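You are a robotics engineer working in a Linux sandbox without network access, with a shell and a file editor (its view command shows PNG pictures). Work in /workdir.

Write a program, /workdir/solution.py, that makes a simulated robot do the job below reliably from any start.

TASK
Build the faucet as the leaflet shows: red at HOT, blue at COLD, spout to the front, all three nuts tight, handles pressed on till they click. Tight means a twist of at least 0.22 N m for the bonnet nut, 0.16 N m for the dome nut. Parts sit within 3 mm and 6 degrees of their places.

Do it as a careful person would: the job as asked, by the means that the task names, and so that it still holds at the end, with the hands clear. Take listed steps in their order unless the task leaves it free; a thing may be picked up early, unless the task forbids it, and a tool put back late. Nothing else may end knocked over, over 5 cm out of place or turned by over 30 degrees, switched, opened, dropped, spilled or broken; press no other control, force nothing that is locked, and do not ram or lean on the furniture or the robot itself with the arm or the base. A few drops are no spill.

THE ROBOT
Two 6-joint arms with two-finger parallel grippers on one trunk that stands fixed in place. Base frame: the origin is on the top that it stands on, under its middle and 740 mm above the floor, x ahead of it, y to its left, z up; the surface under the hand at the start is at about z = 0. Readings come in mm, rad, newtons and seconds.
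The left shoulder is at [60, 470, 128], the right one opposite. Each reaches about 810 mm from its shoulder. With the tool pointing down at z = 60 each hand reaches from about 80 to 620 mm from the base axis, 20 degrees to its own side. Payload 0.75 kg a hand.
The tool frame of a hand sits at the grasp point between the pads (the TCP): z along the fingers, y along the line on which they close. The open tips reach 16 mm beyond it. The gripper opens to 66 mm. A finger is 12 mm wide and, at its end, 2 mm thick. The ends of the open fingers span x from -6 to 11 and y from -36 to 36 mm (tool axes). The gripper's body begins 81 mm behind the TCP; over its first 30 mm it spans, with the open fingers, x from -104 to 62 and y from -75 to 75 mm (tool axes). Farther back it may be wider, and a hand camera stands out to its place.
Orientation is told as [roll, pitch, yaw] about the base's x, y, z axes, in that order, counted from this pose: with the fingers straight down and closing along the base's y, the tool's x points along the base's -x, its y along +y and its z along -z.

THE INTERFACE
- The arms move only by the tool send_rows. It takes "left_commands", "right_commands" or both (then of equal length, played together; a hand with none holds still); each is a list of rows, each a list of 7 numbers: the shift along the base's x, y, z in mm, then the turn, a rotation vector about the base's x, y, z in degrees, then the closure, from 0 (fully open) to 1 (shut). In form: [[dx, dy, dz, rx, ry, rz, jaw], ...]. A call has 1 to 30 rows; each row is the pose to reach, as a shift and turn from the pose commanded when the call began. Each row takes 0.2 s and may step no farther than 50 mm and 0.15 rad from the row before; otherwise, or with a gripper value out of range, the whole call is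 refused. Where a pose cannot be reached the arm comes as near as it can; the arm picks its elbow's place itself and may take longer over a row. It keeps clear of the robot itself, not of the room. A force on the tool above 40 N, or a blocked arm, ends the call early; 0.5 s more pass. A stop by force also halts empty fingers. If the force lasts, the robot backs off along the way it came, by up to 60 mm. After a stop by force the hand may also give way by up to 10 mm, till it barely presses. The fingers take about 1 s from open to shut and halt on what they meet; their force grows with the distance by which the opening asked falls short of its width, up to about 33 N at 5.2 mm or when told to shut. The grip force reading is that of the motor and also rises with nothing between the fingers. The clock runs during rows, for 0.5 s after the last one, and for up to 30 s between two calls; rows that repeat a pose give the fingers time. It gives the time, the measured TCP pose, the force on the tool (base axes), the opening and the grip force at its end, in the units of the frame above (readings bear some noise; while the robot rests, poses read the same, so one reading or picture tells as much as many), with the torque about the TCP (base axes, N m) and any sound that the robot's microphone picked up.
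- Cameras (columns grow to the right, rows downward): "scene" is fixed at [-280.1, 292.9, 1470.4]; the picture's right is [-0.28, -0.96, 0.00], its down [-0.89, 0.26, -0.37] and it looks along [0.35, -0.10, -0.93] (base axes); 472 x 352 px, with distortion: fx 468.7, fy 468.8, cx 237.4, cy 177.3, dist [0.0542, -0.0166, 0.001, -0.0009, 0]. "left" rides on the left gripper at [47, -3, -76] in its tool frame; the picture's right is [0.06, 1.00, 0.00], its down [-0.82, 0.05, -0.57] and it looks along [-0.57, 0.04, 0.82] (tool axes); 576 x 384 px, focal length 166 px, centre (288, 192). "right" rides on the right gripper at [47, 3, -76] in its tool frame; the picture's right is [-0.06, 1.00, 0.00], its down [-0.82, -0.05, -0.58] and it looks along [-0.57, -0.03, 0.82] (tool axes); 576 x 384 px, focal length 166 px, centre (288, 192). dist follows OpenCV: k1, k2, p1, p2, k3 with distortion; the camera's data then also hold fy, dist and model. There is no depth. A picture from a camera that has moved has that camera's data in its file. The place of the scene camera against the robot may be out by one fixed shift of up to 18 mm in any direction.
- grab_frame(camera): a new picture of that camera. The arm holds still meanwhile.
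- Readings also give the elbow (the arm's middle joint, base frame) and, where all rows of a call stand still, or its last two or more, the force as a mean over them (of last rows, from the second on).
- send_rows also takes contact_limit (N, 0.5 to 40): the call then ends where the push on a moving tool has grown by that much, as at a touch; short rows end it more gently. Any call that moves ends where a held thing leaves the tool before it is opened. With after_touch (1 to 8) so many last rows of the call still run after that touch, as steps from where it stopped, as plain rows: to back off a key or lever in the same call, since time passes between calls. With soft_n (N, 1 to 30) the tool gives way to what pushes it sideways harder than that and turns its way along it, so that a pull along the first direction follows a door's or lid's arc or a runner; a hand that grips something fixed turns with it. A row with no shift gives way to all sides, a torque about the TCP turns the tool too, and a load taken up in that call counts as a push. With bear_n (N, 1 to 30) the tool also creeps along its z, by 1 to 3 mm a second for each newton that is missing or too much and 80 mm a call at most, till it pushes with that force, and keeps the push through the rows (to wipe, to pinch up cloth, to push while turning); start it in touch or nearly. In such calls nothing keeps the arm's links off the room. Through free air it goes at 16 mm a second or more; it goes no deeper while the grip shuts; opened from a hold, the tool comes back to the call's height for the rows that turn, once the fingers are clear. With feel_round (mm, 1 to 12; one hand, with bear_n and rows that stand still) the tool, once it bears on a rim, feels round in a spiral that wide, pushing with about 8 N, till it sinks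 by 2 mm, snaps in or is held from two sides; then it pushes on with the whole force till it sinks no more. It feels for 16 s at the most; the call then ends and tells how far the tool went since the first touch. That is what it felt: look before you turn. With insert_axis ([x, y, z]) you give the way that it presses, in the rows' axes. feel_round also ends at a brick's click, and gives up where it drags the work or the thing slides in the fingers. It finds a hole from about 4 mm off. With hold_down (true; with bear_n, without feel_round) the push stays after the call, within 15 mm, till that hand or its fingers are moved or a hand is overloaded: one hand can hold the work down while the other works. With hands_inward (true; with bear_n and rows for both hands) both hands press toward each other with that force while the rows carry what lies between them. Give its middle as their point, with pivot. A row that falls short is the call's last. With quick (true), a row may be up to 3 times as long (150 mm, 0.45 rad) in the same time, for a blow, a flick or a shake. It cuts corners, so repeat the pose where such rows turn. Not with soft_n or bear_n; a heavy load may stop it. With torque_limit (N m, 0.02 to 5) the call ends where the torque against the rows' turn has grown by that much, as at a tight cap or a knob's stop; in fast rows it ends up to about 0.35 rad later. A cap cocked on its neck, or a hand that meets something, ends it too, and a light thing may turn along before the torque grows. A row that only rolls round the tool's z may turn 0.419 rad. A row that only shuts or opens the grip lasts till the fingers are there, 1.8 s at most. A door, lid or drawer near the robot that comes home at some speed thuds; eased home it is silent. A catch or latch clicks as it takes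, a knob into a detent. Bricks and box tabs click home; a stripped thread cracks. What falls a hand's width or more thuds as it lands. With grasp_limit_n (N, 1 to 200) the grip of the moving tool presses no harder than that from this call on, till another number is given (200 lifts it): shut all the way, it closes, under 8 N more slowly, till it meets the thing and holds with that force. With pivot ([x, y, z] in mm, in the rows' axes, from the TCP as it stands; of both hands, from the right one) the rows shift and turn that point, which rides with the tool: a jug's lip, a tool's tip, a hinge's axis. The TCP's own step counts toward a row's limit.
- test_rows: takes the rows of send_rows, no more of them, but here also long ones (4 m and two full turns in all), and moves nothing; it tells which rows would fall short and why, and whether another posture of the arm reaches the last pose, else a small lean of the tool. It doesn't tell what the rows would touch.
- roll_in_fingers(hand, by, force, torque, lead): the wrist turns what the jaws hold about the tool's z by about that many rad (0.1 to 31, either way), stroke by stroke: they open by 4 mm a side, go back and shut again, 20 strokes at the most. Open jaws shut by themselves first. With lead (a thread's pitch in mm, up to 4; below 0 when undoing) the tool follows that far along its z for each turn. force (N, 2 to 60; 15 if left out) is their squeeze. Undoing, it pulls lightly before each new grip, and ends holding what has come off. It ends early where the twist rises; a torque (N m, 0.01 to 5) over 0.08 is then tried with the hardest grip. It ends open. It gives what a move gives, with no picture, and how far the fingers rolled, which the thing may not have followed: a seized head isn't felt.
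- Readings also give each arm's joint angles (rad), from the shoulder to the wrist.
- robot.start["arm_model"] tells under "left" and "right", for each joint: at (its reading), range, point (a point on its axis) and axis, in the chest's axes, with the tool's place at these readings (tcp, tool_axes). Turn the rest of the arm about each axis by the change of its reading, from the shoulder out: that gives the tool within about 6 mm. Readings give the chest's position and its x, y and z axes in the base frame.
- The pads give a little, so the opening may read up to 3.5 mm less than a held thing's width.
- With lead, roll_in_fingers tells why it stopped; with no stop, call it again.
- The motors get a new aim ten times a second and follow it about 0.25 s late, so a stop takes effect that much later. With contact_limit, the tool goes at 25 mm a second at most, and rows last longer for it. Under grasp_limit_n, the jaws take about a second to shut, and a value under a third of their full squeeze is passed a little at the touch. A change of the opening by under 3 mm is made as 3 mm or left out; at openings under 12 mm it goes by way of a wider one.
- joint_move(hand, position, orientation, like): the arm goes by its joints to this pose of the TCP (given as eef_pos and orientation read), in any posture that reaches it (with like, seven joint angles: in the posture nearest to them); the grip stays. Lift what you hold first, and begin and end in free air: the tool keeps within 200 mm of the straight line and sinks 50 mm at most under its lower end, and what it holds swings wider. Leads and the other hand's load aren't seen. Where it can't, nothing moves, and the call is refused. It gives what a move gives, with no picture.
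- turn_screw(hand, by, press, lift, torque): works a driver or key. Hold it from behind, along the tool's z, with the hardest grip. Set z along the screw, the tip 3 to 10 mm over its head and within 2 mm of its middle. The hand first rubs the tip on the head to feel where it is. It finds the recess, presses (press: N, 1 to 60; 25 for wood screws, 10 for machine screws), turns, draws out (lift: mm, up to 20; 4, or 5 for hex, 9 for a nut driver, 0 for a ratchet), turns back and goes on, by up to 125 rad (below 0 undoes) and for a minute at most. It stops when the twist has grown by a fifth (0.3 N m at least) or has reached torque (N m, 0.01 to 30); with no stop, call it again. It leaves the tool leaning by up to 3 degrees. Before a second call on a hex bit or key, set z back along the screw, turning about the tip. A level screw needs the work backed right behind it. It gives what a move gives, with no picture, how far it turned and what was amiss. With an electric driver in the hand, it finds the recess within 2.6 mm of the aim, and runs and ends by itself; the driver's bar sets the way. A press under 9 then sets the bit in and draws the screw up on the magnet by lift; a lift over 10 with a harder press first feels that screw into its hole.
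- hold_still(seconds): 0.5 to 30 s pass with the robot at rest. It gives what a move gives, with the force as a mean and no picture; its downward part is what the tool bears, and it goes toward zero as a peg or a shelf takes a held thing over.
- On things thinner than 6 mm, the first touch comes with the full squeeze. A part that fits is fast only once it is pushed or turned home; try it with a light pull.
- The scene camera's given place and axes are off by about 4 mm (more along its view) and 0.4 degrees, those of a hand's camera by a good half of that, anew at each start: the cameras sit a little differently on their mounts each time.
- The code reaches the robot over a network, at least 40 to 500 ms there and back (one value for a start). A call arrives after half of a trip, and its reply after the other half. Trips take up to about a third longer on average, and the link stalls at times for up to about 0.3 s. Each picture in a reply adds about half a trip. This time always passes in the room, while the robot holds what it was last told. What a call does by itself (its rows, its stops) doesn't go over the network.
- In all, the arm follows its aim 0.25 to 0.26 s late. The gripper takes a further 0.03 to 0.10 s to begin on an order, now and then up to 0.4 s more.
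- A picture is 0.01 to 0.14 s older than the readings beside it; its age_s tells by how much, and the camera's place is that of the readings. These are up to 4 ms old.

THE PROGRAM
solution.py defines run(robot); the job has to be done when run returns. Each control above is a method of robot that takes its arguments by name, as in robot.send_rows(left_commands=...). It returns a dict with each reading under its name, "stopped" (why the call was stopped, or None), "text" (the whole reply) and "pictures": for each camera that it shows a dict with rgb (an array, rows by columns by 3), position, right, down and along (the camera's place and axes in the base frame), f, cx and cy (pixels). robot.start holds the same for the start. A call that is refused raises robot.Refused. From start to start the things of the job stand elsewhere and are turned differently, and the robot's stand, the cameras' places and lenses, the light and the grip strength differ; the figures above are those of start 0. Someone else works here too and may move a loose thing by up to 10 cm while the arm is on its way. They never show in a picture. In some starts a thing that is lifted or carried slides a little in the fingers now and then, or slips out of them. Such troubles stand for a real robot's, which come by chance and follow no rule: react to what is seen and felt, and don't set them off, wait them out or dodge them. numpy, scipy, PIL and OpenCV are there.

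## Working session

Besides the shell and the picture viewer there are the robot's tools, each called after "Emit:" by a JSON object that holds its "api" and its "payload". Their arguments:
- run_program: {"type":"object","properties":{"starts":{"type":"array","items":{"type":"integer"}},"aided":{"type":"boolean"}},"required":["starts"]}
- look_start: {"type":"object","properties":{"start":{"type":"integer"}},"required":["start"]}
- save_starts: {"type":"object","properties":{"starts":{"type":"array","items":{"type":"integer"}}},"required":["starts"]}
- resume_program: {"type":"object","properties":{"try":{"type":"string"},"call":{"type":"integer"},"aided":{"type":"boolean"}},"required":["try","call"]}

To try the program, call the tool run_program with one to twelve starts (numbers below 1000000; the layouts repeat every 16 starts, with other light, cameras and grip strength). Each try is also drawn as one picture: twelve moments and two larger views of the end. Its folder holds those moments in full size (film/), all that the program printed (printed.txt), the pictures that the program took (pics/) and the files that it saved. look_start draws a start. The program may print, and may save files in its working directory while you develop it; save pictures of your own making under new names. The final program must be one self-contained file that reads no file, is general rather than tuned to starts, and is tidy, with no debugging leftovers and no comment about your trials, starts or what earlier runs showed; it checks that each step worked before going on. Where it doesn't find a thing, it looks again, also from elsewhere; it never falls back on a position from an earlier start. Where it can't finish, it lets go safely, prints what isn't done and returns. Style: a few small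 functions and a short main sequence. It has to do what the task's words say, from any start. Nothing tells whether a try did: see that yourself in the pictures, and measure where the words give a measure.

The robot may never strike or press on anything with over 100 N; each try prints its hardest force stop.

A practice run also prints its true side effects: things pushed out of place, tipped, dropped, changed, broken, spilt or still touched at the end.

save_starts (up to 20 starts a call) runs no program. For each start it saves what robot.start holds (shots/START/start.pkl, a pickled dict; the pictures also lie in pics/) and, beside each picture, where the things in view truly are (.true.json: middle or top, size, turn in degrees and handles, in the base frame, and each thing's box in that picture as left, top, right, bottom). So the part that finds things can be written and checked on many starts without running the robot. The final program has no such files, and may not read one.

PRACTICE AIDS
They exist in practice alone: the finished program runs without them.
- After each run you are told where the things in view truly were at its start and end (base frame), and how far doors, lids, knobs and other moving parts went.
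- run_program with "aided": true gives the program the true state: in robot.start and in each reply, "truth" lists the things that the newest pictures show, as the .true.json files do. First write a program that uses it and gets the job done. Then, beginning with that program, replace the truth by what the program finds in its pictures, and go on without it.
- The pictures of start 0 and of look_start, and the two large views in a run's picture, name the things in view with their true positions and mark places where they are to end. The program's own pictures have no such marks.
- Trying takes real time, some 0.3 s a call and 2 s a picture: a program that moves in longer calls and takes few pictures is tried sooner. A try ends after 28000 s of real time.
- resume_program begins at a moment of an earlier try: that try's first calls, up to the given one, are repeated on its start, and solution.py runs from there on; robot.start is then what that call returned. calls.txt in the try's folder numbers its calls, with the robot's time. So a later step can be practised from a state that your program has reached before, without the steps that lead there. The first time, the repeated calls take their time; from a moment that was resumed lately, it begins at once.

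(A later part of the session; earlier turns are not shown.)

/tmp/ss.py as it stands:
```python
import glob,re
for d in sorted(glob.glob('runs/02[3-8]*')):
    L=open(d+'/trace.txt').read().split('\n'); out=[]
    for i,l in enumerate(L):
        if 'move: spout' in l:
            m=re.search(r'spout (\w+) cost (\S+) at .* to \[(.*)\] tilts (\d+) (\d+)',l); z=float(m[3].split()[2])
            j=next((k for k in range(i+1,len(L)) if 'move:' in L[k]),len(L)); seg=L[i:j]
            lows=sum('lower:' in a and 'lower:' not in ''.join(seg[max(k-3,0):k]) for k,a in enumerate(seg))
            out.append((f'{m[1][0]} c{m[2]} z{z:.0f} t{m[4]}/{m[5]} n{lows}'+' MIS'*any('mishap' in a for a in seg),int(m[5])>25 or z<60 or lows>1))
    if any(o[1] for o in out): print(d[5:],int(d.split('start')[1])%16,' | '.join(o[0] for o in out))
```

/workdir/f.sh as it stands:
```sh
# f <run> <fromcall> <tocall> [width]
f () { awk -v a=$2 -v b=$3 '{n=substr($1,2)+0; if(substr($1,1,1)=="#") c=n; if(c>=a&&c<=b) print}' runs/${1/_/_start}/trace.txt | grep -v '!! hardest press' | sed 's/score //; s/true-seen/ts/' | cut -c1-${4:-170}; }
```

```bash
cd /workdir && sed -i "s/02\[3-8\]/029/" /tmp/ss.py && python3 /tmp/ss.py; for r in 192 208 240 207 255; do echo "== $r"; grep -n "mishap\|move: spout\|hardest" runs/029_start$r/trace.txt | cut -c1-200 | grep -v "hardest press" ; done
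```

```text
029_start192 0 l c9.5 z20 t16/15 n0 | l c18.0 z6 t44/46 n0 MIS | l c18.0 z6 t44/46 n0 MIS | l c18.6 z6 t50/44 n0 | l c6.4 z71 t12/0 n1
029_start194 2 l c12.5 z68 t19/14 n2
029_start207 15 l c9.4 z20 t16/15 n0 | l c18.5 z6 t44/46 n0 MIS | l c18.0 z6 t44/46 n0 | l c6.4 z70 t12/0 n2
029_start208 0 l c9.5 z20 t16/15 n0 | l c18.0 z6 t44/46 n0 MIS | l c18.0 z6 t44/46 n0 MIS | l c18.6 z6 t50/44 n0 | l c6.4 z71 t12/0 n2
029_start223 15 l c9.4 z20 t16/15 n0 | l c19.1 z6 t50/44 n0 | l c6.4 z68 t12/0 n2
029_start224 0 l c9.5 z20 t16/15 n0 | l c18.0 z6 t44/46 n0 | l c6.4 z72 t12/0 n1
029_start239 15 l c9.4 z20 t16/15 n0 | l c18.4 z6 t44/46 n0 | l c6.3 z70 t11/0 n1
029_start240 0 l c9.5 z20 t16/15 n0 | l c18.0 z6 t44/46 n0 MIS | l c18.6 z6 t50/44 n0 MIS | r c18.1 z6 t44/46 n0 | l c6.4 z70 t12/0 n1
029_start255 15 l c9.4 z20 t16/15 n0 | l c19.2 z6 t50/44 n0 MIS | l c20.5 z6 t44/46 n0 | l c6.2 z70 t10/0 n1
== 192
230:#389 move: spout left cost 9.5 at [366.  607.7  26.1] to [393.8   7.9  19.5] tilts 16 15 cpu 169
239:#412 move: spout left cost 18.0 at [363.9  81.5  29.1] to [282.3  80.    6.2] tilts 44 46 cpu 223
243:#426 mishap: spout the fingers do not hold it
246:#430 move: spout left cost 18.0 at [351.6  73.8  29.1] to [300.  197.7   6.2] tilts 44 46 cpu 277
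250:#442 mishap: spout the fingers do not hold it
253:#446 move: spout left cost 18.6 at [337.6  70.6  28.6] to [222.3 120.    6.2] tilts 50 44 cpu 332
262:#468 move: spout left cost 6.4 at [305.4 119.5  31.6] to [119.3 203.   71.3] tilts 12 0 cpu 343
== 208
97:#187 mishap: bonnet nut stopped in row 4 (right hand): the held thing left the tool; the commanded pose is now the measured one
103:#196 mishap: bonnet nut it is no longer where it was
238:#399 move: spout left cost 9.5 at [361.  609.   26.1] to [392.9   7.5  19.5] tilts 16 15 cpu 202
247:#423 move: spout left cost 18.0 at [365.7  84.   29.1] to [282.3  80.    6.2] tilts 44 46 cpu 261
251:#436 mishap: spout the fingers do not hold it
254:#440 move: spout left cost 18.0 at [353.5  76.9  29.1] to [300.  197.7   6.2] tilts 44 46 cpu 313
259:#452 mishap: spout stopped in row 4 (left hand): the held thing left the tool; the commanded pose is now the measured one
262:#456 move: spout left cost 18.6 at [329.9  68.1  28.4] to [222.3 120.    6.2] tilts 50 44 cpu 367
271:#478 move: spout left cost 6.4 at [304.6 117.5  31.3] to [114.1 203.1  70.6] tilts 12 0 cpu 378
398:#711 mishap: hot handle stopped in row 6 (right hand): the held thing left the tool; the commanded pose is now the measured one
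== 240
108:#220 mishap: bonnet nut it is no longer where it was
227:#391 move: spout left cost 9.5 at [361.5 609.2  26.1] to [392.6   7.3  19.5] tilts 16 15 cpu 178
236:#416 move: spout left cost 18.0 at [364.8  80.5  29.1] to [282.3  80.    6.2] tilts 44 46 cpu 234
242:#432 mishap: spout stopped in row 9 (left hand): the held thing left the tool; the commanded pose is now the measured one
245:#436 move: spout left cost 18.6 at [429.5  69.4  28.4] to [414.9  25.1   6.2] tilts 50 44 cpu 290
250:#449 mishap: spout stopped in row 8 (left hand): the held thing left the tool; the commanded pose is now the measured one
253:#454 move: spout right cost 18.1 at [478.   73.4  29. ] to [ 200.  -137.7    6.2] tilts 44 46 cpu 339
262:#481 move: spout left cost 6.4 at [201.2 -57.4  31.3] to [117.6 202.1  70.5] tilts 12 0 cpu 350
419:#760 mishap: cold handle it is no longer where it was
== 207
65:#124 mishap: bonnet nut stopped in row 9 (left hand): the held thing left the tool; the commanded pose is now the measured one
247:#425 move: spout left cost 9.4 at [314.7 563.7  26.1] to [240.4 200.4  19.5] tilts 16 15 cpu 158
256:#447 move: spout left cost 18.5 at [323.  203.3  29.1] to [397.7 200.    6.2] tilts 44 46 cpu 194
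262:#464 mishap: spout stopped in row 16 (left hand): the held thing left the tool; the commanded pose is now the measured one
265:#468 move: spout left cost 18.0 at [341.7 183.   29.2] to [397.7 200.    6.2] tilts 44 46 cpu 224
274:#493 move: spout left cost 6.4 at [314.5 199.2  31.5] to [222.2  59.2  69.9] tilts 12 0 cpu 234
== 255
242:#410 move: spout left cost 9.4 at [314.4 562.9  26.1] to [ 80.4 180.2  19.5] tilts 16 15 cpu 154
251:#432 move: spout left cost 19.2 at [166.9 185.8  28.4] to [494.9  25.1   6.2] tilts 50 44 cpu 192
256:#446 mishap: spout stopped in row 3 (left hand): the held thing left the tool; the commanded pose is now the measured one
259:#450 move: spout left cost 20.5 at [162.6 173.8  29.1] to [317.7 180.    6.2] tilts 44 46 cpu 228
268:#474 move: spout left cost 6.2 at [238.1 178.4  29.4] to [222.   51.2  69.8] tilts 10 0 cpu 243
```

```bash
cd /workdir && cat src/e_plan.py
```

```text
# ---------------------------------------------------------------- planning

TIP = 17.0
TIGHT = 15.0  # the least cost of a pose in which the hand may graze something
YAWS = np.radians(range(0, 360, 15))
# Cross-sections of a finger: tool z, back and front x, inner and outer distance from its pad.
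FINGER_LEVELS = np.array([(-70, -22, 24, 5, 42), (-45, -28, 28, 4, 24), (-20, -19, 18, 1, 19), (0, -8, 14, 0, 9), (TIP, -3, 8, 0, 2)])
HAND_BOXES = [((-20, 20), (-75, 75), (-98, -75)), ((30, 62), (-9, 9), (-90, -72)), ((-120, -35), (-22, 22), (-135, -95))]


@lru_cache(64)
def hand_points(gap):
    """Points on the hand, in its tool frame, each with the room that it needs."""
    rows = []
    for z in (TIP, 12, 6, 0, -8, -16, -25, -35, -45, -57, -70):
        back, front, inner, outer = (np.interp(z, FINGER_LEVELS[:, 0], column) for column in FINGER_LEVELS[:, 1:].T)
        rows += [(x, sign * (gap / 2 + out), z, 1 + (TIP - z) / 15)
                 for x in (back, (back + front) / 2, front) for out in (inner, outer) for sign in (-1, 1)]
    for xs, ys, zs in HAND_BOXES:
        xs, ys = (np.linspace(low, high, int((high - low) / 20) + 2) for low, high in (xs, ys))
        rows += [(x, y, z, 8) for x in xs for y in ys for z in zs]
    return np.array(rows + [(0, 0, z, 48) for z in (-135, -170, -HAND_LENGTH)])


def posture(side, pose):
    """The joint angles for a tool pose, or None where the arm cannot take it."""
    q = inverse(side, pose)
    return q if within_limits(q) and q[2] > STRETCHED else None


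def room_around(world, side, postures, gap, held=None):
    """For each posture, the room that is left at each point of the arm and of what it holds."""
    hand = hand_points(round(gap))
    if held:
        skin = apply(held.pose, held.shape.points[::len(held.shape.points) // 80])
        hand = np.vstack([hand, np.column_stack([skin, np.ones(len(skin))])])
    tools = np.array([forward(side, q) for q in postures])
    elbows = np.array([elbow_at(side, q) for q in postures])[:, None]
    wrists = (tools[:, :3, 3] - HAND_LENGTH * tools[:, :3, 2])[:, None]
    points = np.concatenate([hand[:, :3] @ np.swapaxes(tools[:, :3, :3], 1, 2) + tools[:, None, :3, 3],
                             elbows + np.linspace(0, 0.85, 6)[:, None] * (wrists - elbows),
                             elbows + np.array([[0.15], [0.3], [0.45]]) * (SHOULDERS[side] - elbows)], axis=1)
    room = np.minimum(world.depth(points), points[..., 2]) - np.r_[hand[:, 3], 61, 52, 45, 45, 45, 45, 61, 58, 55]
    return np.hstack([room, room_at_shoulder(side, tools)])


def room_at_shoulder(side, tools):
    """How far the fingers' roots stay outside the space that an arm keeps free round its own foot."""
    roots = np.array([apply(tool, [(0, 31, -43), (0, -31, -43)]) for tool in tools]) - SHOULDERS[side] * [1, 1, 0]
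    return np.hypot(np.maximum(np.hypot(roots[..., 0], roots[..., 1]) - 76, 0), np.maximum(roots[..., 2] - 75, 0)) - 76


def tilt(axis):
    """The angle between a direction and the upright."""
    return np.arccos(np.clip(axis[2], -1, 1))


def bad_omen(arm, pose):
    """How much a tool pose resembles those in which the arm has had a mishap."""
    return sum(max(6 - 8 * angle_between(pose, other) - 0.04 * np.linalg.norm((pose - other)[:3, 3]), 0) for other in arm.setbacks)


def awkwardness(world, arm, routes, gap):
    """For each list of tool poses, how tight, far out and slanted it is; infinite where it cannot be done."""
    costs = np.full(len(routes), np.inf)
    postures = [[posture(arm.side, pose) for pose in route] for route in routes]
    able = [k for k, route in enumerate(postures) if all(q is not None for q in route)]
    if able:
        postures = np.array([postures[k] for k in able])
        room = room_around(world, arm.side, postures.reshape(-1, 6), gap).reshape(len(able), -1)
        stretch = np.maximum(1 - postures[..., 2].min(1), 0) ** 2
        slant = np.array([tilt(-routes[k][0][:3, 2]) for k in able])
        costs[able] = np.sqrt(np.exp(-np.maximum(room, 0) / 3).sum(1)) + 8 * stretch + 4 * slant + 3 * slant ** 2
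        costs[able] += [bad_omen(arm, routes[k][0]) for k in able]
        costs[able] += 10 * np.maximum(0.2 - np.minimum(postures - JOINT_LOW, JOINT_HIGH - postures).min((1, 2)), 0)
        costs[able] += np.select([room.min(1) > 0, room.min(1) > -2.5], [0, TIGHT - 6 * room.min(1)], np.inf)
    return costs


def easiest(world, routes, gap, drawbacks=0):
    """The arm and the route, of those given, that need the least effort."""
    options = [(cost + 0.12 * np.abs(inverse(arm.side, route[0]) - arm.planned).sum(), arm, route) for arm in world.arms
               for cost, route in zip(awkwardness(world, arm, routes, gap) + drawbacks, routes)]
    cost, arm, route = min(options, key=lambda option: option[0])
    if cost == np.inf:
        raise Trouble("no hand can get there")
    return arm, route


def fingertips_at(point, yaw):
    """The upright tool pose that has the middle of its fingertips at a point."""
    return frame(point, turn_z(yaw) @ DOWN) @ frame((-2.5, 0, -TIP))


def backed(pose, by):
    """The tool pose drawn back along its fingers."""
    return pose @ frame(-by * UP)


@dataclass
class Kind:
    """How a kind of part is recognised, gripped and put on."""
    least_merit: float  # what its edges and paints must reach in a picture
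    pinch: tuple        # the point of it that goes between the pads
    width: float        # its width there
    clear: float        # its foot's height on the base: free of all that stands up,
    entry: float        # where the close fit begins,
    caught: float       # where it can no longer fall off,
    home: float         # and in its place
    top: tuple          # the height of its top and the opening with which the fingertips press there
    turns: int = 24     # in how many turns about its axis it is right
    torque: float = 0.0
    slack: float = 6.0  # by how much wider the fingers may find it


KINDS = {
    "cartridge": Kind(0.12, (0, 0, 27), 16, 75, 75, 67, 60, (49, 0)),
    "bonnet nut": Kind(0.33, (0, 0, 9), 34, 109, 85, 74, 66, (16, 22), torque=0.32),
    "bell cover": Kind(0.34, (0, 0, 13), 46, 109, 74, 65, 60, (28, 25)),
    "bearing ring": Kind(0.5, (0, 0, 2), 39, 126, 115, 80, 66, (4, 29)),
    "spout": Kind(0.3, (72, 0, 34), 16, 126, 115, 101, 70, (43, 28), 1),
    "dome nut": Kind(0.36, (0, 0, 8.5), 39, 126, 126, 124, 113.5, (22, 0), torque=0.26),
    "handle": Kind(0.25, (0, 0, 20), 30, 109, 109, 100, 92, (26, 5), 4, slack=18),
}


def kind_of(name):
    return KINDS[name.removeprefix("hot ").removeprefix("cold ")]


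def upside_down(part):
    return part.axis[2] < -0.7 and part.name != "spout"


def pinching(part, pitch):
    """The tool pose, in a round part's frame, that takes it across its x axis with the fingers pitched from its top."""
    pinch = np.array(kind_of(part.name).pinch)
    past = 10.5 - pinch[2] if upside_down(part) else 14 if "handle" in part.name else 5
    return frame(pinch, turn_y(pitch) @ DOWN) @ frame((-2 * ("handle" in part.name), 0, past - TIP))


def spout_grasps():
    """Grasps on the pipe. Those from which the camera looks along it, and so cannot place the hub, are less good."""
    for roll, pitch, flip, reach in itertools.product(range(-165, 181, 15), (-25, 0, 25), (0, np.pi), (TIP, 9)):
        axes = turn(np.radians(roll) * PIPE) @ turn_y(np.radians(pitch)) @ turn_z(flip) @ DOWN
        tool = frame(KINDS["spout"].pinch, axes) @ frame((reach - TIP) * UP)
        aslant = np.arccos(abs(unit(apply(tool, (47, 0, -76)) - 21 * UP) @ unit(KINDS["spout"].pinch - 21 * UP)))
        yield [tool], (TIP - reach) / 10 + 20 * max(0.5 - aslant, 0)


def grasps(part):
    """Tool poses in the part's frame, in groups that differ only by the part's symmetry, each with its drawback."""
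    if part.name == "spout":
        return list(spout_grasps())
    turns = kind_of(part.name).turns
    first = np.pi / 4 if turns == 4 else heading(part.pose[2, :2]) if abs(part.axis[2]) < 0.97 else 0
    spins = first + np.arange(turns) * 2 * np.pi / turns
    return [([frame(-lower * UP, turn_z(spin)) @ pinching(part, np.radians(pitch)) for spin in spins], lower / 10)
            for pitch in range(0, 360, 15) for lower in ((0, 19) if "cartridge" in part.name else (0,))]


@dataclass
class Grip:
    arm: Arm
    group: int
    tool: np.ndarray
    opening: float
    cost: float


def off_the_floor(world, tools, opening):
    """The tool poses, each raised a little where its fingertips would come too near what the part lies on."""
    tips = np.array([apply(tool, hand_points(round(opening))[:24, :3]) for tool in tools]).reshape(-1, 24, 3)
    slabs = [world.board.distance(tips), world.base.distance(tips), tips[..., 2]]
    heights = np.min(slabs, axis=0).min(1)
    return [shifted(tool, np.clip(max(min(3.5 - height, 4), 1.5 - height), 0, 7) * UP) for tool, height in zip(tools, heights)]


def grips(world, part, lift=45.0):
    """The best grip on a part for each arm and each group of grasps that has one."""
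    kind, found = kind_of(part.name), {}

    def cost_of(*key):
        return found[key].cost if key in found else np.inf

    options = [(number, part.pose @ grasp, drawback) for number, (group, drawback) in enumerate(grasps(part)) for grasp in group]
    options = [(number, tool, drawback) for number, tool, drawback in options
               if tool[2, 2] < -0.3 and (abs(tool[2, 1]) < 0.3 or part.name == "spout")]
    for arm, margin in itertools.product(world.arms, (24, 16, 10, 6)):
        opening = min(kind.width + margin + 5 * upside_down(part), OPEN)
        untried = [(number, tool, drawback) for number, tool, drawback in options
                   if cost_of(arm, number) > TIGHT and posture(arm.side, tool) is not None]
        tools = off_the_floor(world, [tool for _, tool, _ in untried], opening)
        routes = [[tool, backed(tool, 20), backed(tool, 50), shifted(tool, lift * UP)] for tool in tools]
        for (number, _, drawback), tool, cost in zip(untried, tools, awkwardness(world, arm, routes, opening)):
            nip = max(4 - world.fittings.distance(apply(tool, hand_points(kind.width)[:12, :3])).min(), 0)
            grip = Grip(arm, number, tool, opening, cost + drawback + 2 * nip + 20 / margin)
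            if grip.cost < cost_of(arm, number):
                found[arm, number] = grip
    return found


@dataclass
class Move:
    """One carrying of a part: the grip at its start, the part at its end and the grip there."""
    take: Grip
    goal: Thing
    put: Grip
    dip: float = 0.0

    @property
    def aim(self):
        """The goal, tipped down about the pinch: the spout swivels up from there to its post's middle as it meets the rim."""
        return self.goal.moved(self.goal.pose @ frame((self.dip * kind_of(self.goal.name).pinch[2], 0, 0), turn_y(-self.dip)))

    @property
    def cost(self):
        return self.take.cost + self.put.cost


def best_move(taking, goal, putting):
    moves = [Move(taking[key], goal, putting[key]) for key in taking if key in putting]
    return min(moves, key=lambda move: move.cost, default=None)


def free_places(world, part):
    """The part as it could be set down on open stretches of the table, upright or lying as it does now."""
    spots = plane_grid([140, -120, 5], [0, 20, 0], [20, 0, 0], 27, 18).reshape(-1, 3)
    merit = np.minimum(world.depth(spots), 65) - 0.05 * np.linalg.norm(spots - [250, 0, 0], axis=1)
    lying, standing = part.pose[:3, :3], [np.eye(3)]
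    if part.name == "spout":
        lying = swivel(np.copysign(1, lying[2, 1]) * lying[:, 1], UP) @ lying
        standing = [turn_z(yaw) @ turn_y(np.radians(SPOUT_NOD)) for yaw in YAWS[::3]]
    attitudes = [turn_z(yaw) @ lying for yaw in YAWS[::3] if part.axis[2] < 0.9] + standing
    for _ in range(8):
        spot = spots[merit.argmax()]
        merit[np.linalg.norm(spots - spot, axis=1) < 70] = -np.inf
        for axes in attitudes:
            at = (spot - axes @ kind_of(part.name).pinch) * [1, 1, 0] - (part.shape.points @ axes[2]).min() * UP
            if world.depth(apply(frame(at, axes), part.shape.points[::9])).min() > 12:
                yield part.moved(frame(at, axes))


def plan_move(world, part, goal):
    """The next move that brings a part to its goal on the base: straight there, or by way of a better place."""
    kind, rest = kind_of(part.name), world.without(part)
    caught = goal.moved(shifted(goal.pose, (kind.caught - kind.home) * UP))
    taking = grips(world, part)
    putting = {key: grip for key, grip in grips(rest.holding(caught), caught, kind.clear - kind.caught + 12).items()
               if apply(np.linalg.inv(grip.tool), caught.at)[0] < 20}
    for grip in putting.values():
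        grip.cost += 40 * grip.tool[2, 1] ** 2  # between pads that are not side by side, a part swivels askew
    direct = best_move(taking, goal, putting)
    options = [(direct.cost, direct)] if direct else []
    if not direct or direct.cost > 10:
        for place in free_places(rest, part):
            there = grips(rest.holding(place), place)
            first, second = best_move(taking, place, there), best_move(there, goal, putting)
            if first and second:
                options.append((first.cost + second.cost - 3, first))
    return min(options, key=lambda option: option[0], default=(np.inf, None))[1]


def way_out(world, part, take):
    """The move that sets a gripped part down on an open stretch of the table, or else where it was."""
    moves = [best_move({(take.arm, take.group): take}, place, grips(world.holding(place), place)) for place in free_places(world, part)]
    return min(filter(None, moves), key=lambda move: move.cost, default=Move(take, part, take))


def plan_hand_over(world, part):
    """The move that offers an upside-down part to the other hand, top first, and that hand's grip on it."""
    options = []
    for take in sorted(grips(world, part).values(), key=lambda grip: grip.cost)[:4]:
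        taker, grasp = world.other_than(take.arm), np.linalg.inv(part.pose) @ take.tool
        opening = min(kind_of(part.name).width + 24, OPEN)
        for x, spin, quarter in itertools.product((260, 340, 420), YAWS[::2], (0, np.pi)):
            place = part.moved(frame((x, 0, 260), swivel(UP, SHOULDERS[taker.side] * [0, 1, 0]) @ turn_z(spin)))
            tools = place.pose @ grasp, place.pose @ frame(axes=turn_z(heading(grasp[:, 1]) + quarter)) @ pinching(place, 0)
            put, receive = (Grip(arm, 0, tool, opening, awkwardness(world, arm, [[tool, backed(tool, 55)]], opening)[0])
                            for arm, tool in zip((take.arm, taker), tools))
            options.append((take.cost + put.cost + receive.cost, Move(take, place, put), receive))
    cost, move, receive = min(options, key=lambda option: option[0], default=(np.inf, None, None))
    return (move, receive) if cost < np.inf else (None, None)


def above(side, pose, height):
    """The posture at a height over a pose, drawn in as far as the arm needs."""
    pose = shifted(pose, max(height - pose[2, 3], 0) * UP)
    wrist = pose[:3, 3] - HAND_LENGTH * pose[:3, 2] - SHOULDERS[side]
    farthest = np.sqrt(max(597 ** 2 - wrist[2] ** 2, 1))
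    return inverse(side, shifted(pose, min(farthest / np.hypot(*wrist[:2]) - 1, 0) * wrist * [1, 1, 0]))


def plan_path(world, arm, pose, held=None):
    """Postures that lead to a pose clear of all things, as low as that allows."""
    start, end, best = arm.planned, inverse(arm.side, pose), (-np.inf, None)
    middle = inverse(arm.side, PARKED[arm.side])
    for via, height in itertools.product(([], [np.r_[(start[0] + end[0]) / 2, middle[1:5], (start[5] + end[5]) / 2]]),
                                         (0, 110, 150, 190, 240, 300)):
        stops = [start, above(arm.side, arm.goal, height), *via, above(arm.side, pose, height), end]
        if all(np.all((q > JOINT_LOW - 0.1) & (q < JOINT_HIGH + 0.1)) for q in stops[1:]):
            legs = [joint_path(arm.side, a, b) + [b] for a, b in zip(stops, stops[1:]) if np.abs(b - a).max() > 1e-3]
            path = [q for leg in legs for q in leg] or [end]
            checked = [start, *(q for a, b in zip([start] + path, path) for q in ((a + b) / 2, b))]
            room = room_around(world, arm.side, checked, max(arm.gap, OPEN * (1 - arm.closure)), held).min(1)
            places = np.array([forward(arm.side, q)[:3, 3] for q in checked])
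            wanted = np.min([room[k] - 1 + 0.2 * np.linalg.norm(places - places[k], axis=1) for k in (0, -1)], axis=0)
            spare = (room - np.minimum(wanted, 18)).min()
            if spare >= 0:
                return path
            if room.min() >= min(0, room[0] - 1, room[-1] - 1):
                best = max(best, (spare, path), key=lambda pair: pair[0])
    if best[1] is None:
        raise Trouble("the arm's way is blocked")
    return best[1]


def let_down(world, arm, path, held):
    """A path for carrying: slower, and let down to just over what lies under it, so that a part that slips does not fall far."""
    path = np.array([arm.planned, *path])
    tools = np.array([forward(arm.side, q) for q in path])
    lows = tools[:, 2, 3].copy()
    for k in range(1, len(path) - 1):
        for sink in np.arange(apply(tools[k] @ held.pose, held.shape.points)[:, 2].min() - 32, 0, -12)[::-1]:
            q = posture(arm.side, shifted(tools[k], -sink * UP))
            if q is None or np.abs(q - path[k]).max() > 1.5 or room_around(world, arm.side, [q], arm.gap, held).min() < 14:
                break
            lows[k] = tools[k, 2, 3] - sink
    ways = np.cumsum([0] + [np.linalg.norm((a - b)[:2, 3]) + 120 * angle_between(a, b) for a, b in zip(tools, tools[1:])])
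    heights = (lows - 1.2 * np.maximum(np.abs(ways - ways[:, None]) - 35, 0)).max(1)
    low_path, last = [], tools[0]
    for q, tool, height in list(zip(path, tools, heights))[1:]:
        if height < tool[2, 3]:
            tool = shifted(tool, (height - tool[2, 3]) * UP)
            q = inverse(arm.side, tool)
        if rows_between(last, tool) > 0.01:
            low_path += list(np.linspace([path[0], *low_path][-1], q, int(np.linalg.norm((tool - last)[:3, 3]) / 26) + 2)[1:])
            last = tool
    return low_path + [path[-1]]
```

```bash
cd /workdir && . ./f.sh; f 029_192 412 468 220; echo; f 029_240 416 481 220; echo; sed -n 410,445p runs/029_start192/calls.txt | cut -c1-220
```

```text
#412 found: spout [391.2   6.3  19.5] tilt 90 0.65/0.98 ts [0.7 4.  0.4] foot -9 tilt 90 yaw 139 cpu 178

#412 move: spout left cost 18.0 at [363.9  81.5  29.1] to [282.3  80.    6.2] tilts 44 46 cpu 223
#414 loose: spout [388.9   6.6  19.3] tilt 90 yaw 139.1 0.69/0.99 ts [2.7 3.5 0.6] foot -9 tilt 90 yaw 139
#416 loose: spout [388.8   6.8  19.4] tilt 90 yaw 138.8 0.69/0.98 ts [2.5 3.2 0.6] foot -9 tilt 90 yaw 139
#423 shut: [362.1  81.4  33.3] miss [ 0.1 -0.7  4.4] F [ 1.1 -1.3 -0.5] Tz 0.01 q6 -2.50 gap 0.0
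#426 mishap: spout the fingers do not hold it
#430 found: spout [375.7  -2.5  19.5] tilt 90 0.62/0.98 ts [0.3 4.2 0.4] foot -9 tilt 90 yaw 137 cpu 231

#430 move: spout left cost 18.0 at [351.6  73.8  29.1] to [300.  197.7   6.2] tilts 44 46 cpu 277
#432 loose: spout [374.5  -1.2  19.3] tilt 90 yaw 136.5 0.76/0.99 ts [0.9 2.7 0.6] foot -9 tilt 90 yaw 137
#434 loose: spout [374.1  -1.3  19.1] tilt 90 yaw 136.3 0.77/1.00 ts [1.1 2.7 0.8] foot -9 tilt 90 yaw 137
#439 shut: [350.4  74.2  33.6] miss [-0.3 -0.9  4.9] F [ 4.9 -3.8 -1.6] Tz -0.04 q6 0.65 gap 0.0
#442 mishap: spout the fingers do not hold it
#446 found: spout [360.4  -9.5  19.6] tilt 90 0.68/0.99 ts [0.9 3.8 0.4] foot -9 tilt 90 yaw 135 cpu 285

#446 move: spout left cost 18.6 at [337.6  70.6  28.6] to [222.3 120.    6.2] tilts 50 44 cpu 332
#448 loose: spout [358.7  -9.9  19.4] tilt 90 yaw 134.5 0.67/0.95 ts [2.4 4.2 0.5] foot -9 tilt 90 yaw 135
#450 loose: spout [358.5  -9.8  19.6] tilt 90 yaw 134.4 0.68/0.97 ts [2.5 4.  0.4] foot -9 tilt 90 yaw 135
#454 shut: [337.1  70.7  27.4] miss [ 1.1  0.2 -1.2] F [-1.5  1.4  1.1] Tz -0.13 q6 -2.18 gap 16.9
#456 held: spout [350.  -14.5  63.3] tilt 89 yaw 133.9 0.56/0.92 hand [67.9  1.5 53.5] ts [ 2.3  6.4 -0.1] foot 27 tilt 95 yaw 92
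#458 held: spout [219.7 136.3  63.1] tilt 27 yaw -11.5 0.61/0.91 hand [78.5  2.  29.8] ts [5.7 2.5 2.4] foot -29 tilt 29 yaw 75
#461 set down: [298.6 135.   36.8] miss [-0.1  0.7 -2.5] F [-3.5  1.2  1.7] Tz -0.02 q6 0.71 gap 16.8
#468 found: spout [226.1 122.7   6.2] tilt 12 0.68/0.93 ts [0.7 3.2 0.4] foot -38 tilt 12 yaw 89 cpu 342

#468 move: spout left cost 6.4 at [305.4 119.5  31.6] to [119.3 203.   71.3] tilts 12 0 cpu 343

#416 found: spout [390.5   4.7  19.6] tilt 90 0.65/0.99 ts [0.4 3.7 0.4] foot -9 tilt 90 yaw 138 cpu 187

#416 move: spout left cost 18.0 at [364.8  80.5  29.1] to [282.3  80.    6.2] tilts 44 46 cpu 234
#419 loose: spout [388.4   4.1  19.2] tilt 90 yaw 137.6 0.65/0.98 ts [2.  4.1 0.8] foot -9 tilt 90 yaw 138
#421 loose: spout [388.4   4.3  19.2] tilt 90 yaw 137.5 0.66/0.99 ts [1.7 3.8 0.8] foot -9 tilt 90 yaw 138
#426 shut: [363.7  80.1  27.8] miss [ 0.3 -0.1 -0.8] F [10.7 -6.7 -1.3] Tz -0.14 q6 -2.49 gap 16.6
#428 held: spout [380.4   1.8  62.8] tilt 89 yaw 136.2 0.59/0.99 hand [78.7  1.9 17.9] ts [-0.3  2.5 -0.6] foot 38 tilt 90 yaw 148
#429  !! stopped in row 9 (left hand): the held thing left the tool; the commanded pose is now the measured one
#432 mishap: spout stopped in row 9 (left hand): the held thing left the tool; the commanded pose is now the measured one
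#436 found: spout [489.7  11.9  19.5] tilt 90 0.67/0.97 ts [-1.3  0.9  0.5] foot -9 tilt 90 yaw -72 cpu 243

#436 move: spout left cost 18.6 at [429.5  69.4  28.4] to [414.9  25.1   6.2] tilts 50 44 cpu 290
#438 loose: spout [490.3  10.6  19.1] tilt 90 yaw 107.6 0.65/0.99 ts [-1.7  2.2  0.9] foot -9 tilt 90 yaw -72
#440 loose: spout [490.5  10.5  19.1] tilt 90 yaw 107.6 0.67/0.99 ts [-1.9  2.3  0.9] foot -9 tilt 90 yaw -72
#445 shut: [430.9  68.3  27.8] miss [ 0.7  0.3 -0.2] F [-3.6  6.1  1. ] Tz -0.03 q6 2.37 gap 16.6
#446  !! stopped in row 8 (left hand): the held thing left the tool; the commanded pose is now the measured one
#449 mishap: spout stopped in row 8 (left hand): the held thing left the tool; the commanded pose is now the measured one
#454 found: spout [525.1   8.8  19.4] tilt 90 0.68/0.98 ts [-2.5  3.4  0.6] foot -9 tilt 90 yaw -82 cpu 297

#454 move: spout right cost 18.1 at [478.   73.4  29. ] to [ 200.  -137.7    6.2] tilts 44 46 cpu 339
#457 loose: spout [523.5   9.8  18.4] tilt 90 yaw 97.6 0.68/0.98 ts [0.2 3.1 1.5] foot -9 tilt 90 yaw -82
#459 loose: spout [523.1   9.7  18.6] tilt 90 yaw 97.6 0.67/0.99 ts [0.6 3.2 1.3] foot -9 tilt 90 yaw -82
#464 shut: [474.3  74.3  27.3] miss [-0.8  0.6 -1. ] F [-2.5 -4.2  0.4] Tz 0.11 q6 -0.77 gap 16.8
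#466 held: spout [523.4   6.   59.8] tilt 90 yaw 96.0 0.60/1.00 hand [80.7 -0.7 10.6] ts [-0.1  4.5  1.1] foot 23 tilt 95 yaw -27
#468 held: spout [ 202.7 -143.7   44.8] tilt 15 yaw 89.9 0.65/0.93 hand [80.8 -0.9  8.9] ts [-1.4  3.5  0.9] foot -7 tilt 15 yaw -180
#473 set down: [208.9 -62.6  32. ] miss [-0.1 -1.3 -1.5] F [2.7 2.7 1.2] Tz 0.22 q6 -1.03 gap 16.8
#481 found: spout [ 200.8 -136.8    5.9] tilt 12 0.73/0.95 ts [0.7 0.5 0.7] foot -37 tilt 12 yaw 180 cpu 348

#481 move: spout left cost 6.4 at [201.2 -57.4  31.3] to [117.6 202.1  70.5] tilts 12 0 cpu 350

410 843.9 s grab_frame
411 850.0 s send_rows
412 850.2 s grab_frame
413 883.0 s send_rows
414 883.2 s grab_frame
415 885.1 s send_rows
416 885.2 s grab_frame
417 887.3 s send_rows
418 888.3 s send_rows
419 889.4 s send_rows
420 890.4 s send_rows
421 891.9 s send_rows
422 892.9 s send_rows
423 894.4 s send_rows
424 895.4 s send_rows
425 897.1 s send_rows
426 898.9 s send_rows
427 901.9 s send_rows
428 902.0 s grab_frame
429 908.8 s send_rows
430 908.9 s grab_frame
431 941.6 s send_rows
432 941.8 s grab_frame
433 943.6 s send_rows
434 943.8 s grab_frame
435 945.7 s send_rows
436 946.8 s send_rows
437 947.8 s send_rows
438 949.3 s send_rows
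439 950.7 s send_rows
440 951.8 s send_rows
441 953.5 s send_rows
442 955.3 s send_rows
443 958.2 s send_rows
444 958.4 s grab_frame
445 965.2 s send_rows
```

```bash
cd /workdir && cat src/b_arm.py src/f_watch.py; cat show.py rec.py
```

```text
# --------------------------------------------------------------------- arm

OPEN = 66.0
FRICTION = np.array([2.5, 11.0, 5.0, 2.5, 2.8, 3.0]) * 1e-3
DEADBAND = np.array([1.2, 2.5, 2.0, 3.0, 3.0, 5.0]) * 1e-3


def droop(q):
    """How far the joints hang from their orders under the arm's weight."""
    return np.array([0.0, 2 + 20 * np.sin(q[1]), 1.5, 0.0, 9.5, 0.0]) * 1e-3


class Arm:
    """One arm, moved in true poses: it allows for its joints' zero errors, sag and friction."""

    def __init__(self, robot, side):
        self.robot, self.side, self.reply = robot, side, robot.start
        self.errors = np.zeros(12)
        self.mount = np.linalg.inv(self.read_pose()) @ camera_frame(robot.start["pictures"][side])
        self.sag, self.friction = np.array([0, 0.005, 0, 0, 0, 0]), FRICTION.copy()
        self.closure, self.clicked, self.setbacks = 0.0, False, []
        self.table_tint = self.white = self.wall = None
        self.resume_from_here()
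        self.order = inverse(side, frame(self.reading("eef_pos"), DOWN))

    def reading(self, name):
        return self.reply[f"{self.side}_{name}"]

    def read_pose(self):
        return hand_pose(self.reading("eef_pos"), *np.degrees(self.reading("orientation")))

    def true_mount(self):
        return frame(self.errors[6:9]) @ self.mount @ frame(axes=turn(self.errors[9:]))

    @property
    def gap(self):
        return self.reading("finger_gap")

    @property
    def shut(self):
        return self.closure == 1

    @property
    def joints(self):
        return self.measured + self.errors[:6]

    @property
    def pose(self):
        return forward(self.side, self.joints)

    @property
    def planned(self):
        return self.aim + self.errors[:6]

    @property
    def goal(self):
        return forward(self.side, self.planned)

    @property
    def lag(self):
        """How far the tool stands above where it was sent."""
        return self.pose[2, 3] - self.goal[2, 3]

    @property
    def twist(self):
        return abs(self.reading("ft_torque")[2])

    @property
    def push(self):
        return self.reading("contact_force")[2]

    def look(self):
        view = View(self, self.robot.grab_frame(camera=self.side)["pictures"][self.side])
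        self.measured = view.joints
        self.robot.seen(view)  #dev
        return view

    def resume_from_here(self):
        self.measured = self.aim = inverse(self.side, self.read_pose())
        self.order, self.way = self.measured - droop(self.measured), np.zeros(6)

    def send(self, orders, **options):
        """Plays joint orders as rows. Returns why the robot stopped, or None."""
        start = forward(self.side, self.order)
        poses = [forward(self.side, order) for order in orders]
        rows = [[*(pose[:3, 3] - start[:3, 3]), *np.degrees(turn_vector(pose[:3, :3] @ start[:3, :3].T)), self.closure]
                for pose in poses]
        self.reply = self.robot.send_rows(**{f"{self.side}_commands": rows}, **options)
        self.order, self.measured = orders[-1], inverse(self.side, self.read_pose())
        self.clicked |= any(sound in str(self.reply.get("heard")) for sound in ("click", "snap"))
        stop = self.reply["stopped"] or next((key for key in self.reply if "out of reach" in key), None)
        if stop:
            self.resume_from_here()
        return stop

    def follow(self, path, rest=1, firm=True, **options):
        """Runs through true joint vectors. A firm arm leads each moving joint by its friction."""
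        orders, reached = [self.order], self.measured
        for q in path:
            self.aim = q - self.errors[:6]
            moving = (np.abs(self.aim - reached) > DEADBAND) | (not firm)
            self.way = np.where(moving, np.sign(self.aim - reached) * firm, self.way)
            reached = np.where(moving, self.aim, reached)
            order = np.where(moving, self.aim - droop(q) - self.sag + self.way * self.friction, orders[-1])
            count = int(rows_between(forward(self.side, orders[-1]), forward(self.side, order)) / 1.35) + 1
            orders += list(np.linspace(orders[-1], order, count + 1)[1:])
        orders = orders[1:] + orders[-1:] * rest
        while orders:
            start, count = forward(self.side, self.order), 1
            while count < min(30, len(orders)) and angle_between(forward(self.side, orders[count]), start) < 2.9:
                count += 1
            stop = self.send(orders[:count], **options)
            if stop:
                return stop
            orders = orders[count:]
        return None

    def swing(self, q):
        """Goes to a posture through free air by turning all joints evenly, starting afresh after a stop."""
        for _ in range(4):
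            stop = self.follow(joint_path(self.side, self.planned, q), rest=2) or self.check_step()
            if not stop:
                break
        return stop

    def check_step(self):
        """In free air, takes up the orders anew if the tool rests far from where it was sent. Tells if so."""
        if np.linalg.norm((self.pose - self.goal)[:3, 3]) < 16:
            return None
        self.resume_from_here()
        return "the arm is out of step with its orders"

    def slide(self, pose, step=25.0, **options):
        """Goes to a pose along a straight line, unless that swings the elbow against the wall."""
        path = straight_path(self.side, self.goal, pose, step)
        room = self.wall.distance(np.array([elbow_at(self.side, q) for q in (self.planned, *path)]))
        if room.min() < min(room[0] - 2, 55):
            return "the elbow would touch the wall"
        return self.follow(path, **options)

    def roll(self, angle, step=0.13, **options):
        """Turns the last joint alone."""
        start = self.planned
        rolls = np.linspace(start[5], angle, int(abs(angle - start[5]) / step) + 2)[1:]
        return self.follow([np.r_[start[:5], roll] for roll in rolls], **options)

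    def learn(self):
        """Takes the joints' present lag, in free air, as a lesson on their sag and friction."""
        surprise = (self.measured - self.order - droop(self.measured) - self.sag + self.way * self.friction) * np.abs(self.way)
        self.sag = self.sag + 0.4 * surprise
        self.friction = np.clip(self.friction - 0.12 * surprise * self.way, 0.5 * FRICTION, 2 * FRICTION)

    def settle(self, tolerance=0.9, rounds=5):
        """Nudges the joints until the tool rests where it was sent."""
        for _ in range(rounds):
            self.learn()
            miss = self.goal[:3, 3] - self.pose[:3, 3]
            if np.linalg.norm(miss * [1, 1, 0.4]) < tolerance:
                break
            self.follow([self.planned])

    def set_gap(self, gap):
        self.closure = float(np.clip(1 - gap / OPEN, 0, 1))
        return self.send([self.order] * 2)


def angle_between(a, b):
    return np.linalg.norm(turn_vector(a[:3, :3] @ b[:3, :3].T))


def rows_between(a, b):
    return max(np.linalg.norm(a[:3, 3] - b[:3, 3]) / 35, angle_between(a, b) / 0.105)


def joint_path(side, start, end):
    """Postures from start to end, close enough together to be rows."""
    poses = [forward(side, q) for q in np.linspace(start, end, 9)]
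    return list(np.linspace(start, end, int(8 * max(map(rows_between, poses, poses[1:]))) + 2)[1:])


def straight_path(side, start, end, step):
    shift, spin = end[:3, 3] - start[:3, 3], turn_vector(end[:3, :3] @ start[:3, :3].T)
    count = int(max(np.linalg.norm(shift) / step, np.linalg.norm(spin) / 0.1)) + 1
    return [inverse(side, frame(start[:3, 3] + t * shift, turn(t * spin) @ start[:3, :3]))
            for t in np.arange(1, count + 1) / count]


# -------------------------------------------------------- moving and looking

def go(world, arm, pose, held=None):
    path = plan_path(world, arm, pose, held)
    arm.sag = np.clip(arm.sag, -0.015, 0.015)  # a larger sag holds only for the posture in which it was learnt
    must(arm.follow(let_down(world, arm, path, held) if held else path) or arm.check_step())


def park(world, arm):
    if np.abs(arm.goal - PARKED[arm.side]).max() > 0.5:
        go(world, arm, PARKED[arm.side])


def travel(world, arm, pose, held=None):
    """Takes one hand to a pose, with the other one out of its way unless that offers a part."""
    other = world.other_than(arm)
    if not other.shut:
        park(world, other)
    go(world, arm, pose, held)


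def is_sure(part):
    return part.merit > kind_of(part.name).least_merit


def look_from(world, point, back, height, earlier=()):
    """Takes a view of a point from a free place above it and to one side, away from earlier views."""
    poses = [frame(point, turn_z(yaw) @ DOWN @ turn_y(pitch)) @ frame((back, 0, -height)) for yaw in YAWS for pitch in (0, -0.35)]
    eyes = [apply(pose, world.arms[0].mount[:3, 3]) for pose in poses]
    hidden = np.array([world.depth(np.linspace(eye, point, 12)[:-4]).min() < 3 for eye in eyes])
    known = np.array([sum(max(1 - np.linalg.norm(eye - view.eye) / 150, 0) for view in earlier) for eye in eyes])
    arm, (pose,) = easiest(world, [[pose] for pose in poses], OPEN, hidden + 2 * known)
    arm.closure = 0.0
    travel(world, arm, pose)
    return arm.look()


def add_parts(world, candidates, count=1):
    """Enters so many of the candidates as are sure and not the same. Returns them."""
    found = []
    for part in filter(is_sure, candidates):
        if len(found) < count and all(np.linalg.norm(part.middle - other.middle) > 25 for other in found):
            found.append(part)
    world.loose += found
    trace("found", candidates, found)  #dev
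    return found


def look_round(world, name, point, reach, leaning=False):
    """Looks from several sides for a part near a point, if asked also for one that leans on something. Returns whether it is there."""
    views = []
    with suppress(Trouble):
        for _ in range(3):
            views.append(look_from(world, point * [1, 1, 0], 20, 170, views))
            if len(views) > 1 and add_parts(world, world.candidates(name, views, point, reach)):
                return True
    return leaning and len(views) > 1 and bool(add_parts(world, leaning_candidates(world, name, views, point, reach)))


def take_stock(world, views):
    """Finds all loose parts anew in views of the whole table."""
    for part in list(world.loose):
        world.forget(part)
    for name in filter(world.missing, LOOKS):
        add_parts(world, world.candidates(name, views), world.missing(name))
    level_map.cache_clear()


def search(world, name):
    """Looks for a part: round where it was last known, then all over the table, then closely there and at what resembles it."""
    places = [(world.last_seen[name], 110)] if name in world.last_seen else []
    if any(look_round(world, name, point, 170) for point, _ in places):
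        return
    views = []
    for arm in world.arms:
        arm.closure = 0.0
        for stop in TOURS[arm.side]:
            travel(world, arm, hand_pose(*stop))
            views.append(arm.look())
    take_stock(world, views)
    if world.missing(name):
        places += [(guess.middle, 50) for guess in world.candidates(name, views)[:4]]
        if not any(look_round(world, name, point, reach, leaning=True) for point, reach in places):
            raise Lost(f"the {name} is nowhere to be seen")


def see_loose(world, part, views):
    """The part as fitted to near views of it."""
    others, spout = world.things, part.name == "spout"
    leaning = spout or abs(part.axis[2]) < 0.99
    spin = leaning or kind_of(part.name).turns < 24
    if part.at[2] > 200:
        starts = [part.moved(part.pose @ frame((x, y, 0))) for x in (-6, 0, 6) for y in (-6, 0, 6)]
        return best_rated([fit(start, views, [3, 3, 3, 0.02, 0.02, 0.02], others) for start in starts], views, others)
    starts = [part, likeliest(part.name, spread_out(part.pose, 4, 2, (-3, 0, 3) if spin else (0,)), views, 400)]
    starts += [part.moved(part.pose @ frame((x, 0, 0))) for x in (-5, 5) if spout]
    return fit_resting(starts, views, [3, 3, 1, 0, 0, 0.06 * spin], others, leaning)


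def see_held(world, view, held):
    """Refits a held part's pose in the tool's frame to a view. It counts as shifted between the pads only if that is plain."""
    pinch, spout = frame((0, 0, TIP - 5)), held.name == "spout"

    def best_fit(starts, roll, lean):
        poses = [view.tool @ pinch @ frame(z * UP, turn_y(angle)) @ np.linalg.inv(pinch) @ held.pose @ frame(slide * PIPE)
                 for slide, z, angle in starts]
        spread = [1.5, 0.2, 1.5, roll if spout else 0.003, lean, 0.02]
        return best_rated([fit(held.moved(pose), [view], spread, world.things, view.tool @ pinch) for pose in poses], [view], world.things)

    straight = best_fit([(0, 0, 0), (0, 4, 0)], 0.01, 0.03 if spout else 0.004)
    slid = best_fit([*itertools.product((0,), (0, 4), (-0.3, -0.1, 0.1, 0.3)), *[(-6, 0, 0), (6, 0, 0)] * spout], 0.08, 0.06)
    best = slid if slid.score[0] > straight.score[0] + 0.035 else straight
    trace("held", view, best)  #dev
    held.pose = np.linalg.inv(view.tool) @ best.pose


def watch_base(world, view, *held):
    """Refits the base to a view. A poor fit is undone; with much of the base in sight, it means that the base has been moved."""
    ends, start = [(-SEAT_SPACING, 0, 0), (SEAT_SPACING, 0, 0)], world.base.pose
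    others = [*world.without(world.base).things, *held]
    for _ in range(4):
        before = apply(world.base.pose, ends)
        world.place_base(fit(world.base, [view], [3, 3, 1.5, 0, 0, 0.02], others, reaches=(5, 3, 2, 1.2, 0.8)))
        if np.abs(apply(world.base.pose, ends) - before)[:, :2].max() < 1.5:
            break
    world.base.score = rate(world.base, [view], others)
    trace("base", view, world.base)  #dev
    if world.base.score[0] < 0.48:
        world.place_base(world.base.moved(start))
        if len(visible_edges(world.base, view, others)[0]) > 250:
            world.base_astray = True
            raise Trouble("the base is no longer where it was")


def find_base_again(world):
    views = []
    for _ in range(3):
        views.append(look_from(world, world.base.at, 40, 240, views))
    start = shifted(world.base.pose, -world.base.at[2] * UP)
    world.place_base(find_large("base", spread_out(start, 110, 10, range(-30, 31, 6)), views))
    world.base_astray = False


def hidden_edges(part, view, others):
    """How clearly a view shows the edges that the part would hide if it were there, from 0 to 1."""
    strengths = [np.full(12, 0.5)]
    for thing in others:
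        points, directions = visible_edges(thing, view, [other for other in others if other is not thing])
        hidden = ~in_sight(view, apply(thing.pose, points), [part])
        if hidden.any():
            strengths.append(edge_clearness(view, thing.pose, points[hidden], directions[hidden]))
    return np.concatenate(strengths).mean()


def inspect(world, part):
    """Looks from the side at a part's place on the base. Returns the part as seen there."""
    kind, others, views = kind_of(part.name), world.without(part).things, []
    for _ in range(3):
        view = look_from(world, part.at + 15 * UP, 50, 75, views)
        watch_base(world, view)
        starts = [shifted(part.pose, lift * UP) for lift in np.arange(0, kind.entry - kind.home + 4, 4)]
        spread = [0.5, 0.5, 2, 0.02, 0.02, 0.1 * (kind.turns < 24)]
        seen = best_rated([fit(part.moved(start), [view], spread, others, frame(start[:3, 3])) for start in starts], [view], others)
        trace("inspect", view, seen)  #dev
        if np.prod(seen.score) > 0.55 or (part.name != "bearing ring" and seen.score[0] > hidden_edges(seen, view, others) + 0.08):
            return seen
        views.append(view)
    world.mounted.remove(part)
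    world.last_seen[part.name] = part.at
    raise Trouble("it is not on its place")


"""show.py out run:call[:half] ... : crops with the fitted model of that call"""
from off import *
import sys
ims=[];cache={}
for a in sys.argv[2:]:
    run,call,*h=a.split(':'); run=glob.glob(f'/workdir/runs/{run.replace("_","_start")}')[0].split('/')[-1]
    if run not in cache: cache[run]=replay(run)
    D,arms,views=cache[run]; v=max((v for v in views if v.call<=int(call)),key=lambda v:v.call)
    fits=[n for n in D['notes'] if n[1]=='fit' and n[3]==v.call]
    if not fits or h==['full']: ims.append(cv2.resize(v.rgb,(600,400))[:,100:500] if h!=['full'] else cv2.resize(v.rgb,(400,400))); continue
    n=fits[-1]; th=Thing(n[4],n[5]); half=float(h[0]) if h else th.shape.size*1.8
    ims+=[crop(v,th.middle,half,400)[0],overlay(v,th.shape,th.pose,th.middle,half,400)]
save(sys.argv[1],sheet([cv2.resize(i,(300,300)) for i in ims],4,1))


import pickle as _pk, time as _time, traceback as _tb
np.set_printoptions(precision=1,suppress=True,linewidth=200)
_REC=None; _OUT=[]
def _say(*a): _OUT.append(' '.join(map(str,a)))
class Recorder:
    def __init__(s, robot):
        s.robot=robot; s.start=robot.start; s.Refused=robot.Refused; s.log=[]; s.notes=[]
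    def __getattr__(s, name):
        def call(**kw):
            r=getattr(s.robot,name)(**kw); s.log.append((name,kw,{**r,'text':'','pictures':{k:{**p,'rgb':None} for k,p in r.get('pictures',{}).items()}}))
            if name=='send_rows':
                x=[l for l in r['text'].split('\n') if 'out of reach' in l or not l.startswith(('left','right','chest','t:','stops so far','hardest press'))]
                if x: _say(f'#{len(s.log)}  !!',*x)
            return r
        return call
    def seen(s,view): s.last=view; view.call=len(s.log); view.truth=s.log[-1][2].get('truth',[])
    def note(s,*a): s.notes.append((len(s.log),)+a)
    def dump(s):
        _pk.dump(dict(start=s.start,log=s.log,notes=s.notes),open('log.pkl','wb')); open('trace.txt','w').write('\n'.join(_OUT)+'\n')
def _true(view,th):
    n={'base':'faucet base','spout':'swivel spout'}.get(th.name,th.name)
    T=[t for t in view.truth if t['name']==n]
    if not T: return ''
    t=min(T,key=lambda t:np.linalg.norm(t['centre']-th.middle))
    return f" true-seen {t['centre']-th.middle} foot {t['foot_top_z'][0]:.0f} tilt {t['tilt']:.0f} yaw {t['yaw']:.0f}"
def trace(tag,*a):
    r=_REC; h=f'#{len(r.log)} {tag}:'
    if tag=='found' and 0: pass
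    elif isinstance(a[0],View):
        v,th=a; r.note('fit',tag,v.call,th.name,th.pose.copy(),th.score)
        x=f" hand {apply(np.linalg.inv(v.tool),th.at)}" if tag=='held' else ''
        _say(h,th.name,th.at,f'tilt {np.degrees(tilt(th.axis)):.0f} yaw {np.degrees(heading(th.pose[:3,0])):.1f} score %.2f/%.2f'%tuple(th.score)+x+_true(v,th))
    elif isinstance(a[0],Arm):
        m=a[0]; p,c=m.pose,m.goal
        _say(h,p[:3,3],'miss',p[:3,3]-c[:3,3],'F',np.array(m.reading('contact_force')),'Tz %.2f q6 %.2f gap'%(m.reading('ft_torque')[2],m.joints[5]),m.gap,*(np.round(x,2) for x in a[1:]))
    elif tag=='move':
        m=a[1]; _say('\n'+h,a[0],m.take.arm.side,'cost %.1f'%m.cost,'at',m.take.tool[:3,3],'to',m.goal.at,'tilts %.0f %.0f'%tuple(np.degrees(tilt(-g.tool[:3,2])) for g in (m.take,m.put)),'cpu %.0f'%_time.process_time())
    elif tag=='found':
        if len(r.log)>42:
            v=r.last; n=a[0][0].name if a[0] else '?'
            _say(h,n,*[f'{t.at} tilt {np.degrees(tilt(t.axis)):.0f} %.2f/%.2f'%tuple(t.score)+_true(v,t) for t in a[1]] or ['none',[(t.middle,round(t.merit,2)) for t in a[0][:1]],[(t['centre'],t['tilt']) for t in v.truth if t['name'].endswith(n)]],'cpu %.0f'%_time.process_time())
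            for t in a[1]: r.note('fit',tag,v.call,t.name,t.pose.copy(),t.score)
    elif tag=='survey':
        w=a[0]
        for m in w.arms: r.note('errors',m.side,m.errors.copy(),m.mount.copy())
        r.note('things',[(t.name,t.pose.copy()) for t in w.things])
        _say(h,'base',w.base.at,[(t.name,round(float(np.prod(t.score)),2)) for t in w.loose])
    else: _say(h,*a)
_run=run
def run(robot):
    global _REC
    _REC=Recorder(robot)
    try: _run(_REC)
    except Exception: print(_tb.format_exc()[-1500:]); _say(_tb.format_exc())
    finally:
        import resource; _say('peak MB',resource.getrusage(0).ru_maxrss//1024,'cpu %.0f'%_time.process_time()); _REC.dump()
```

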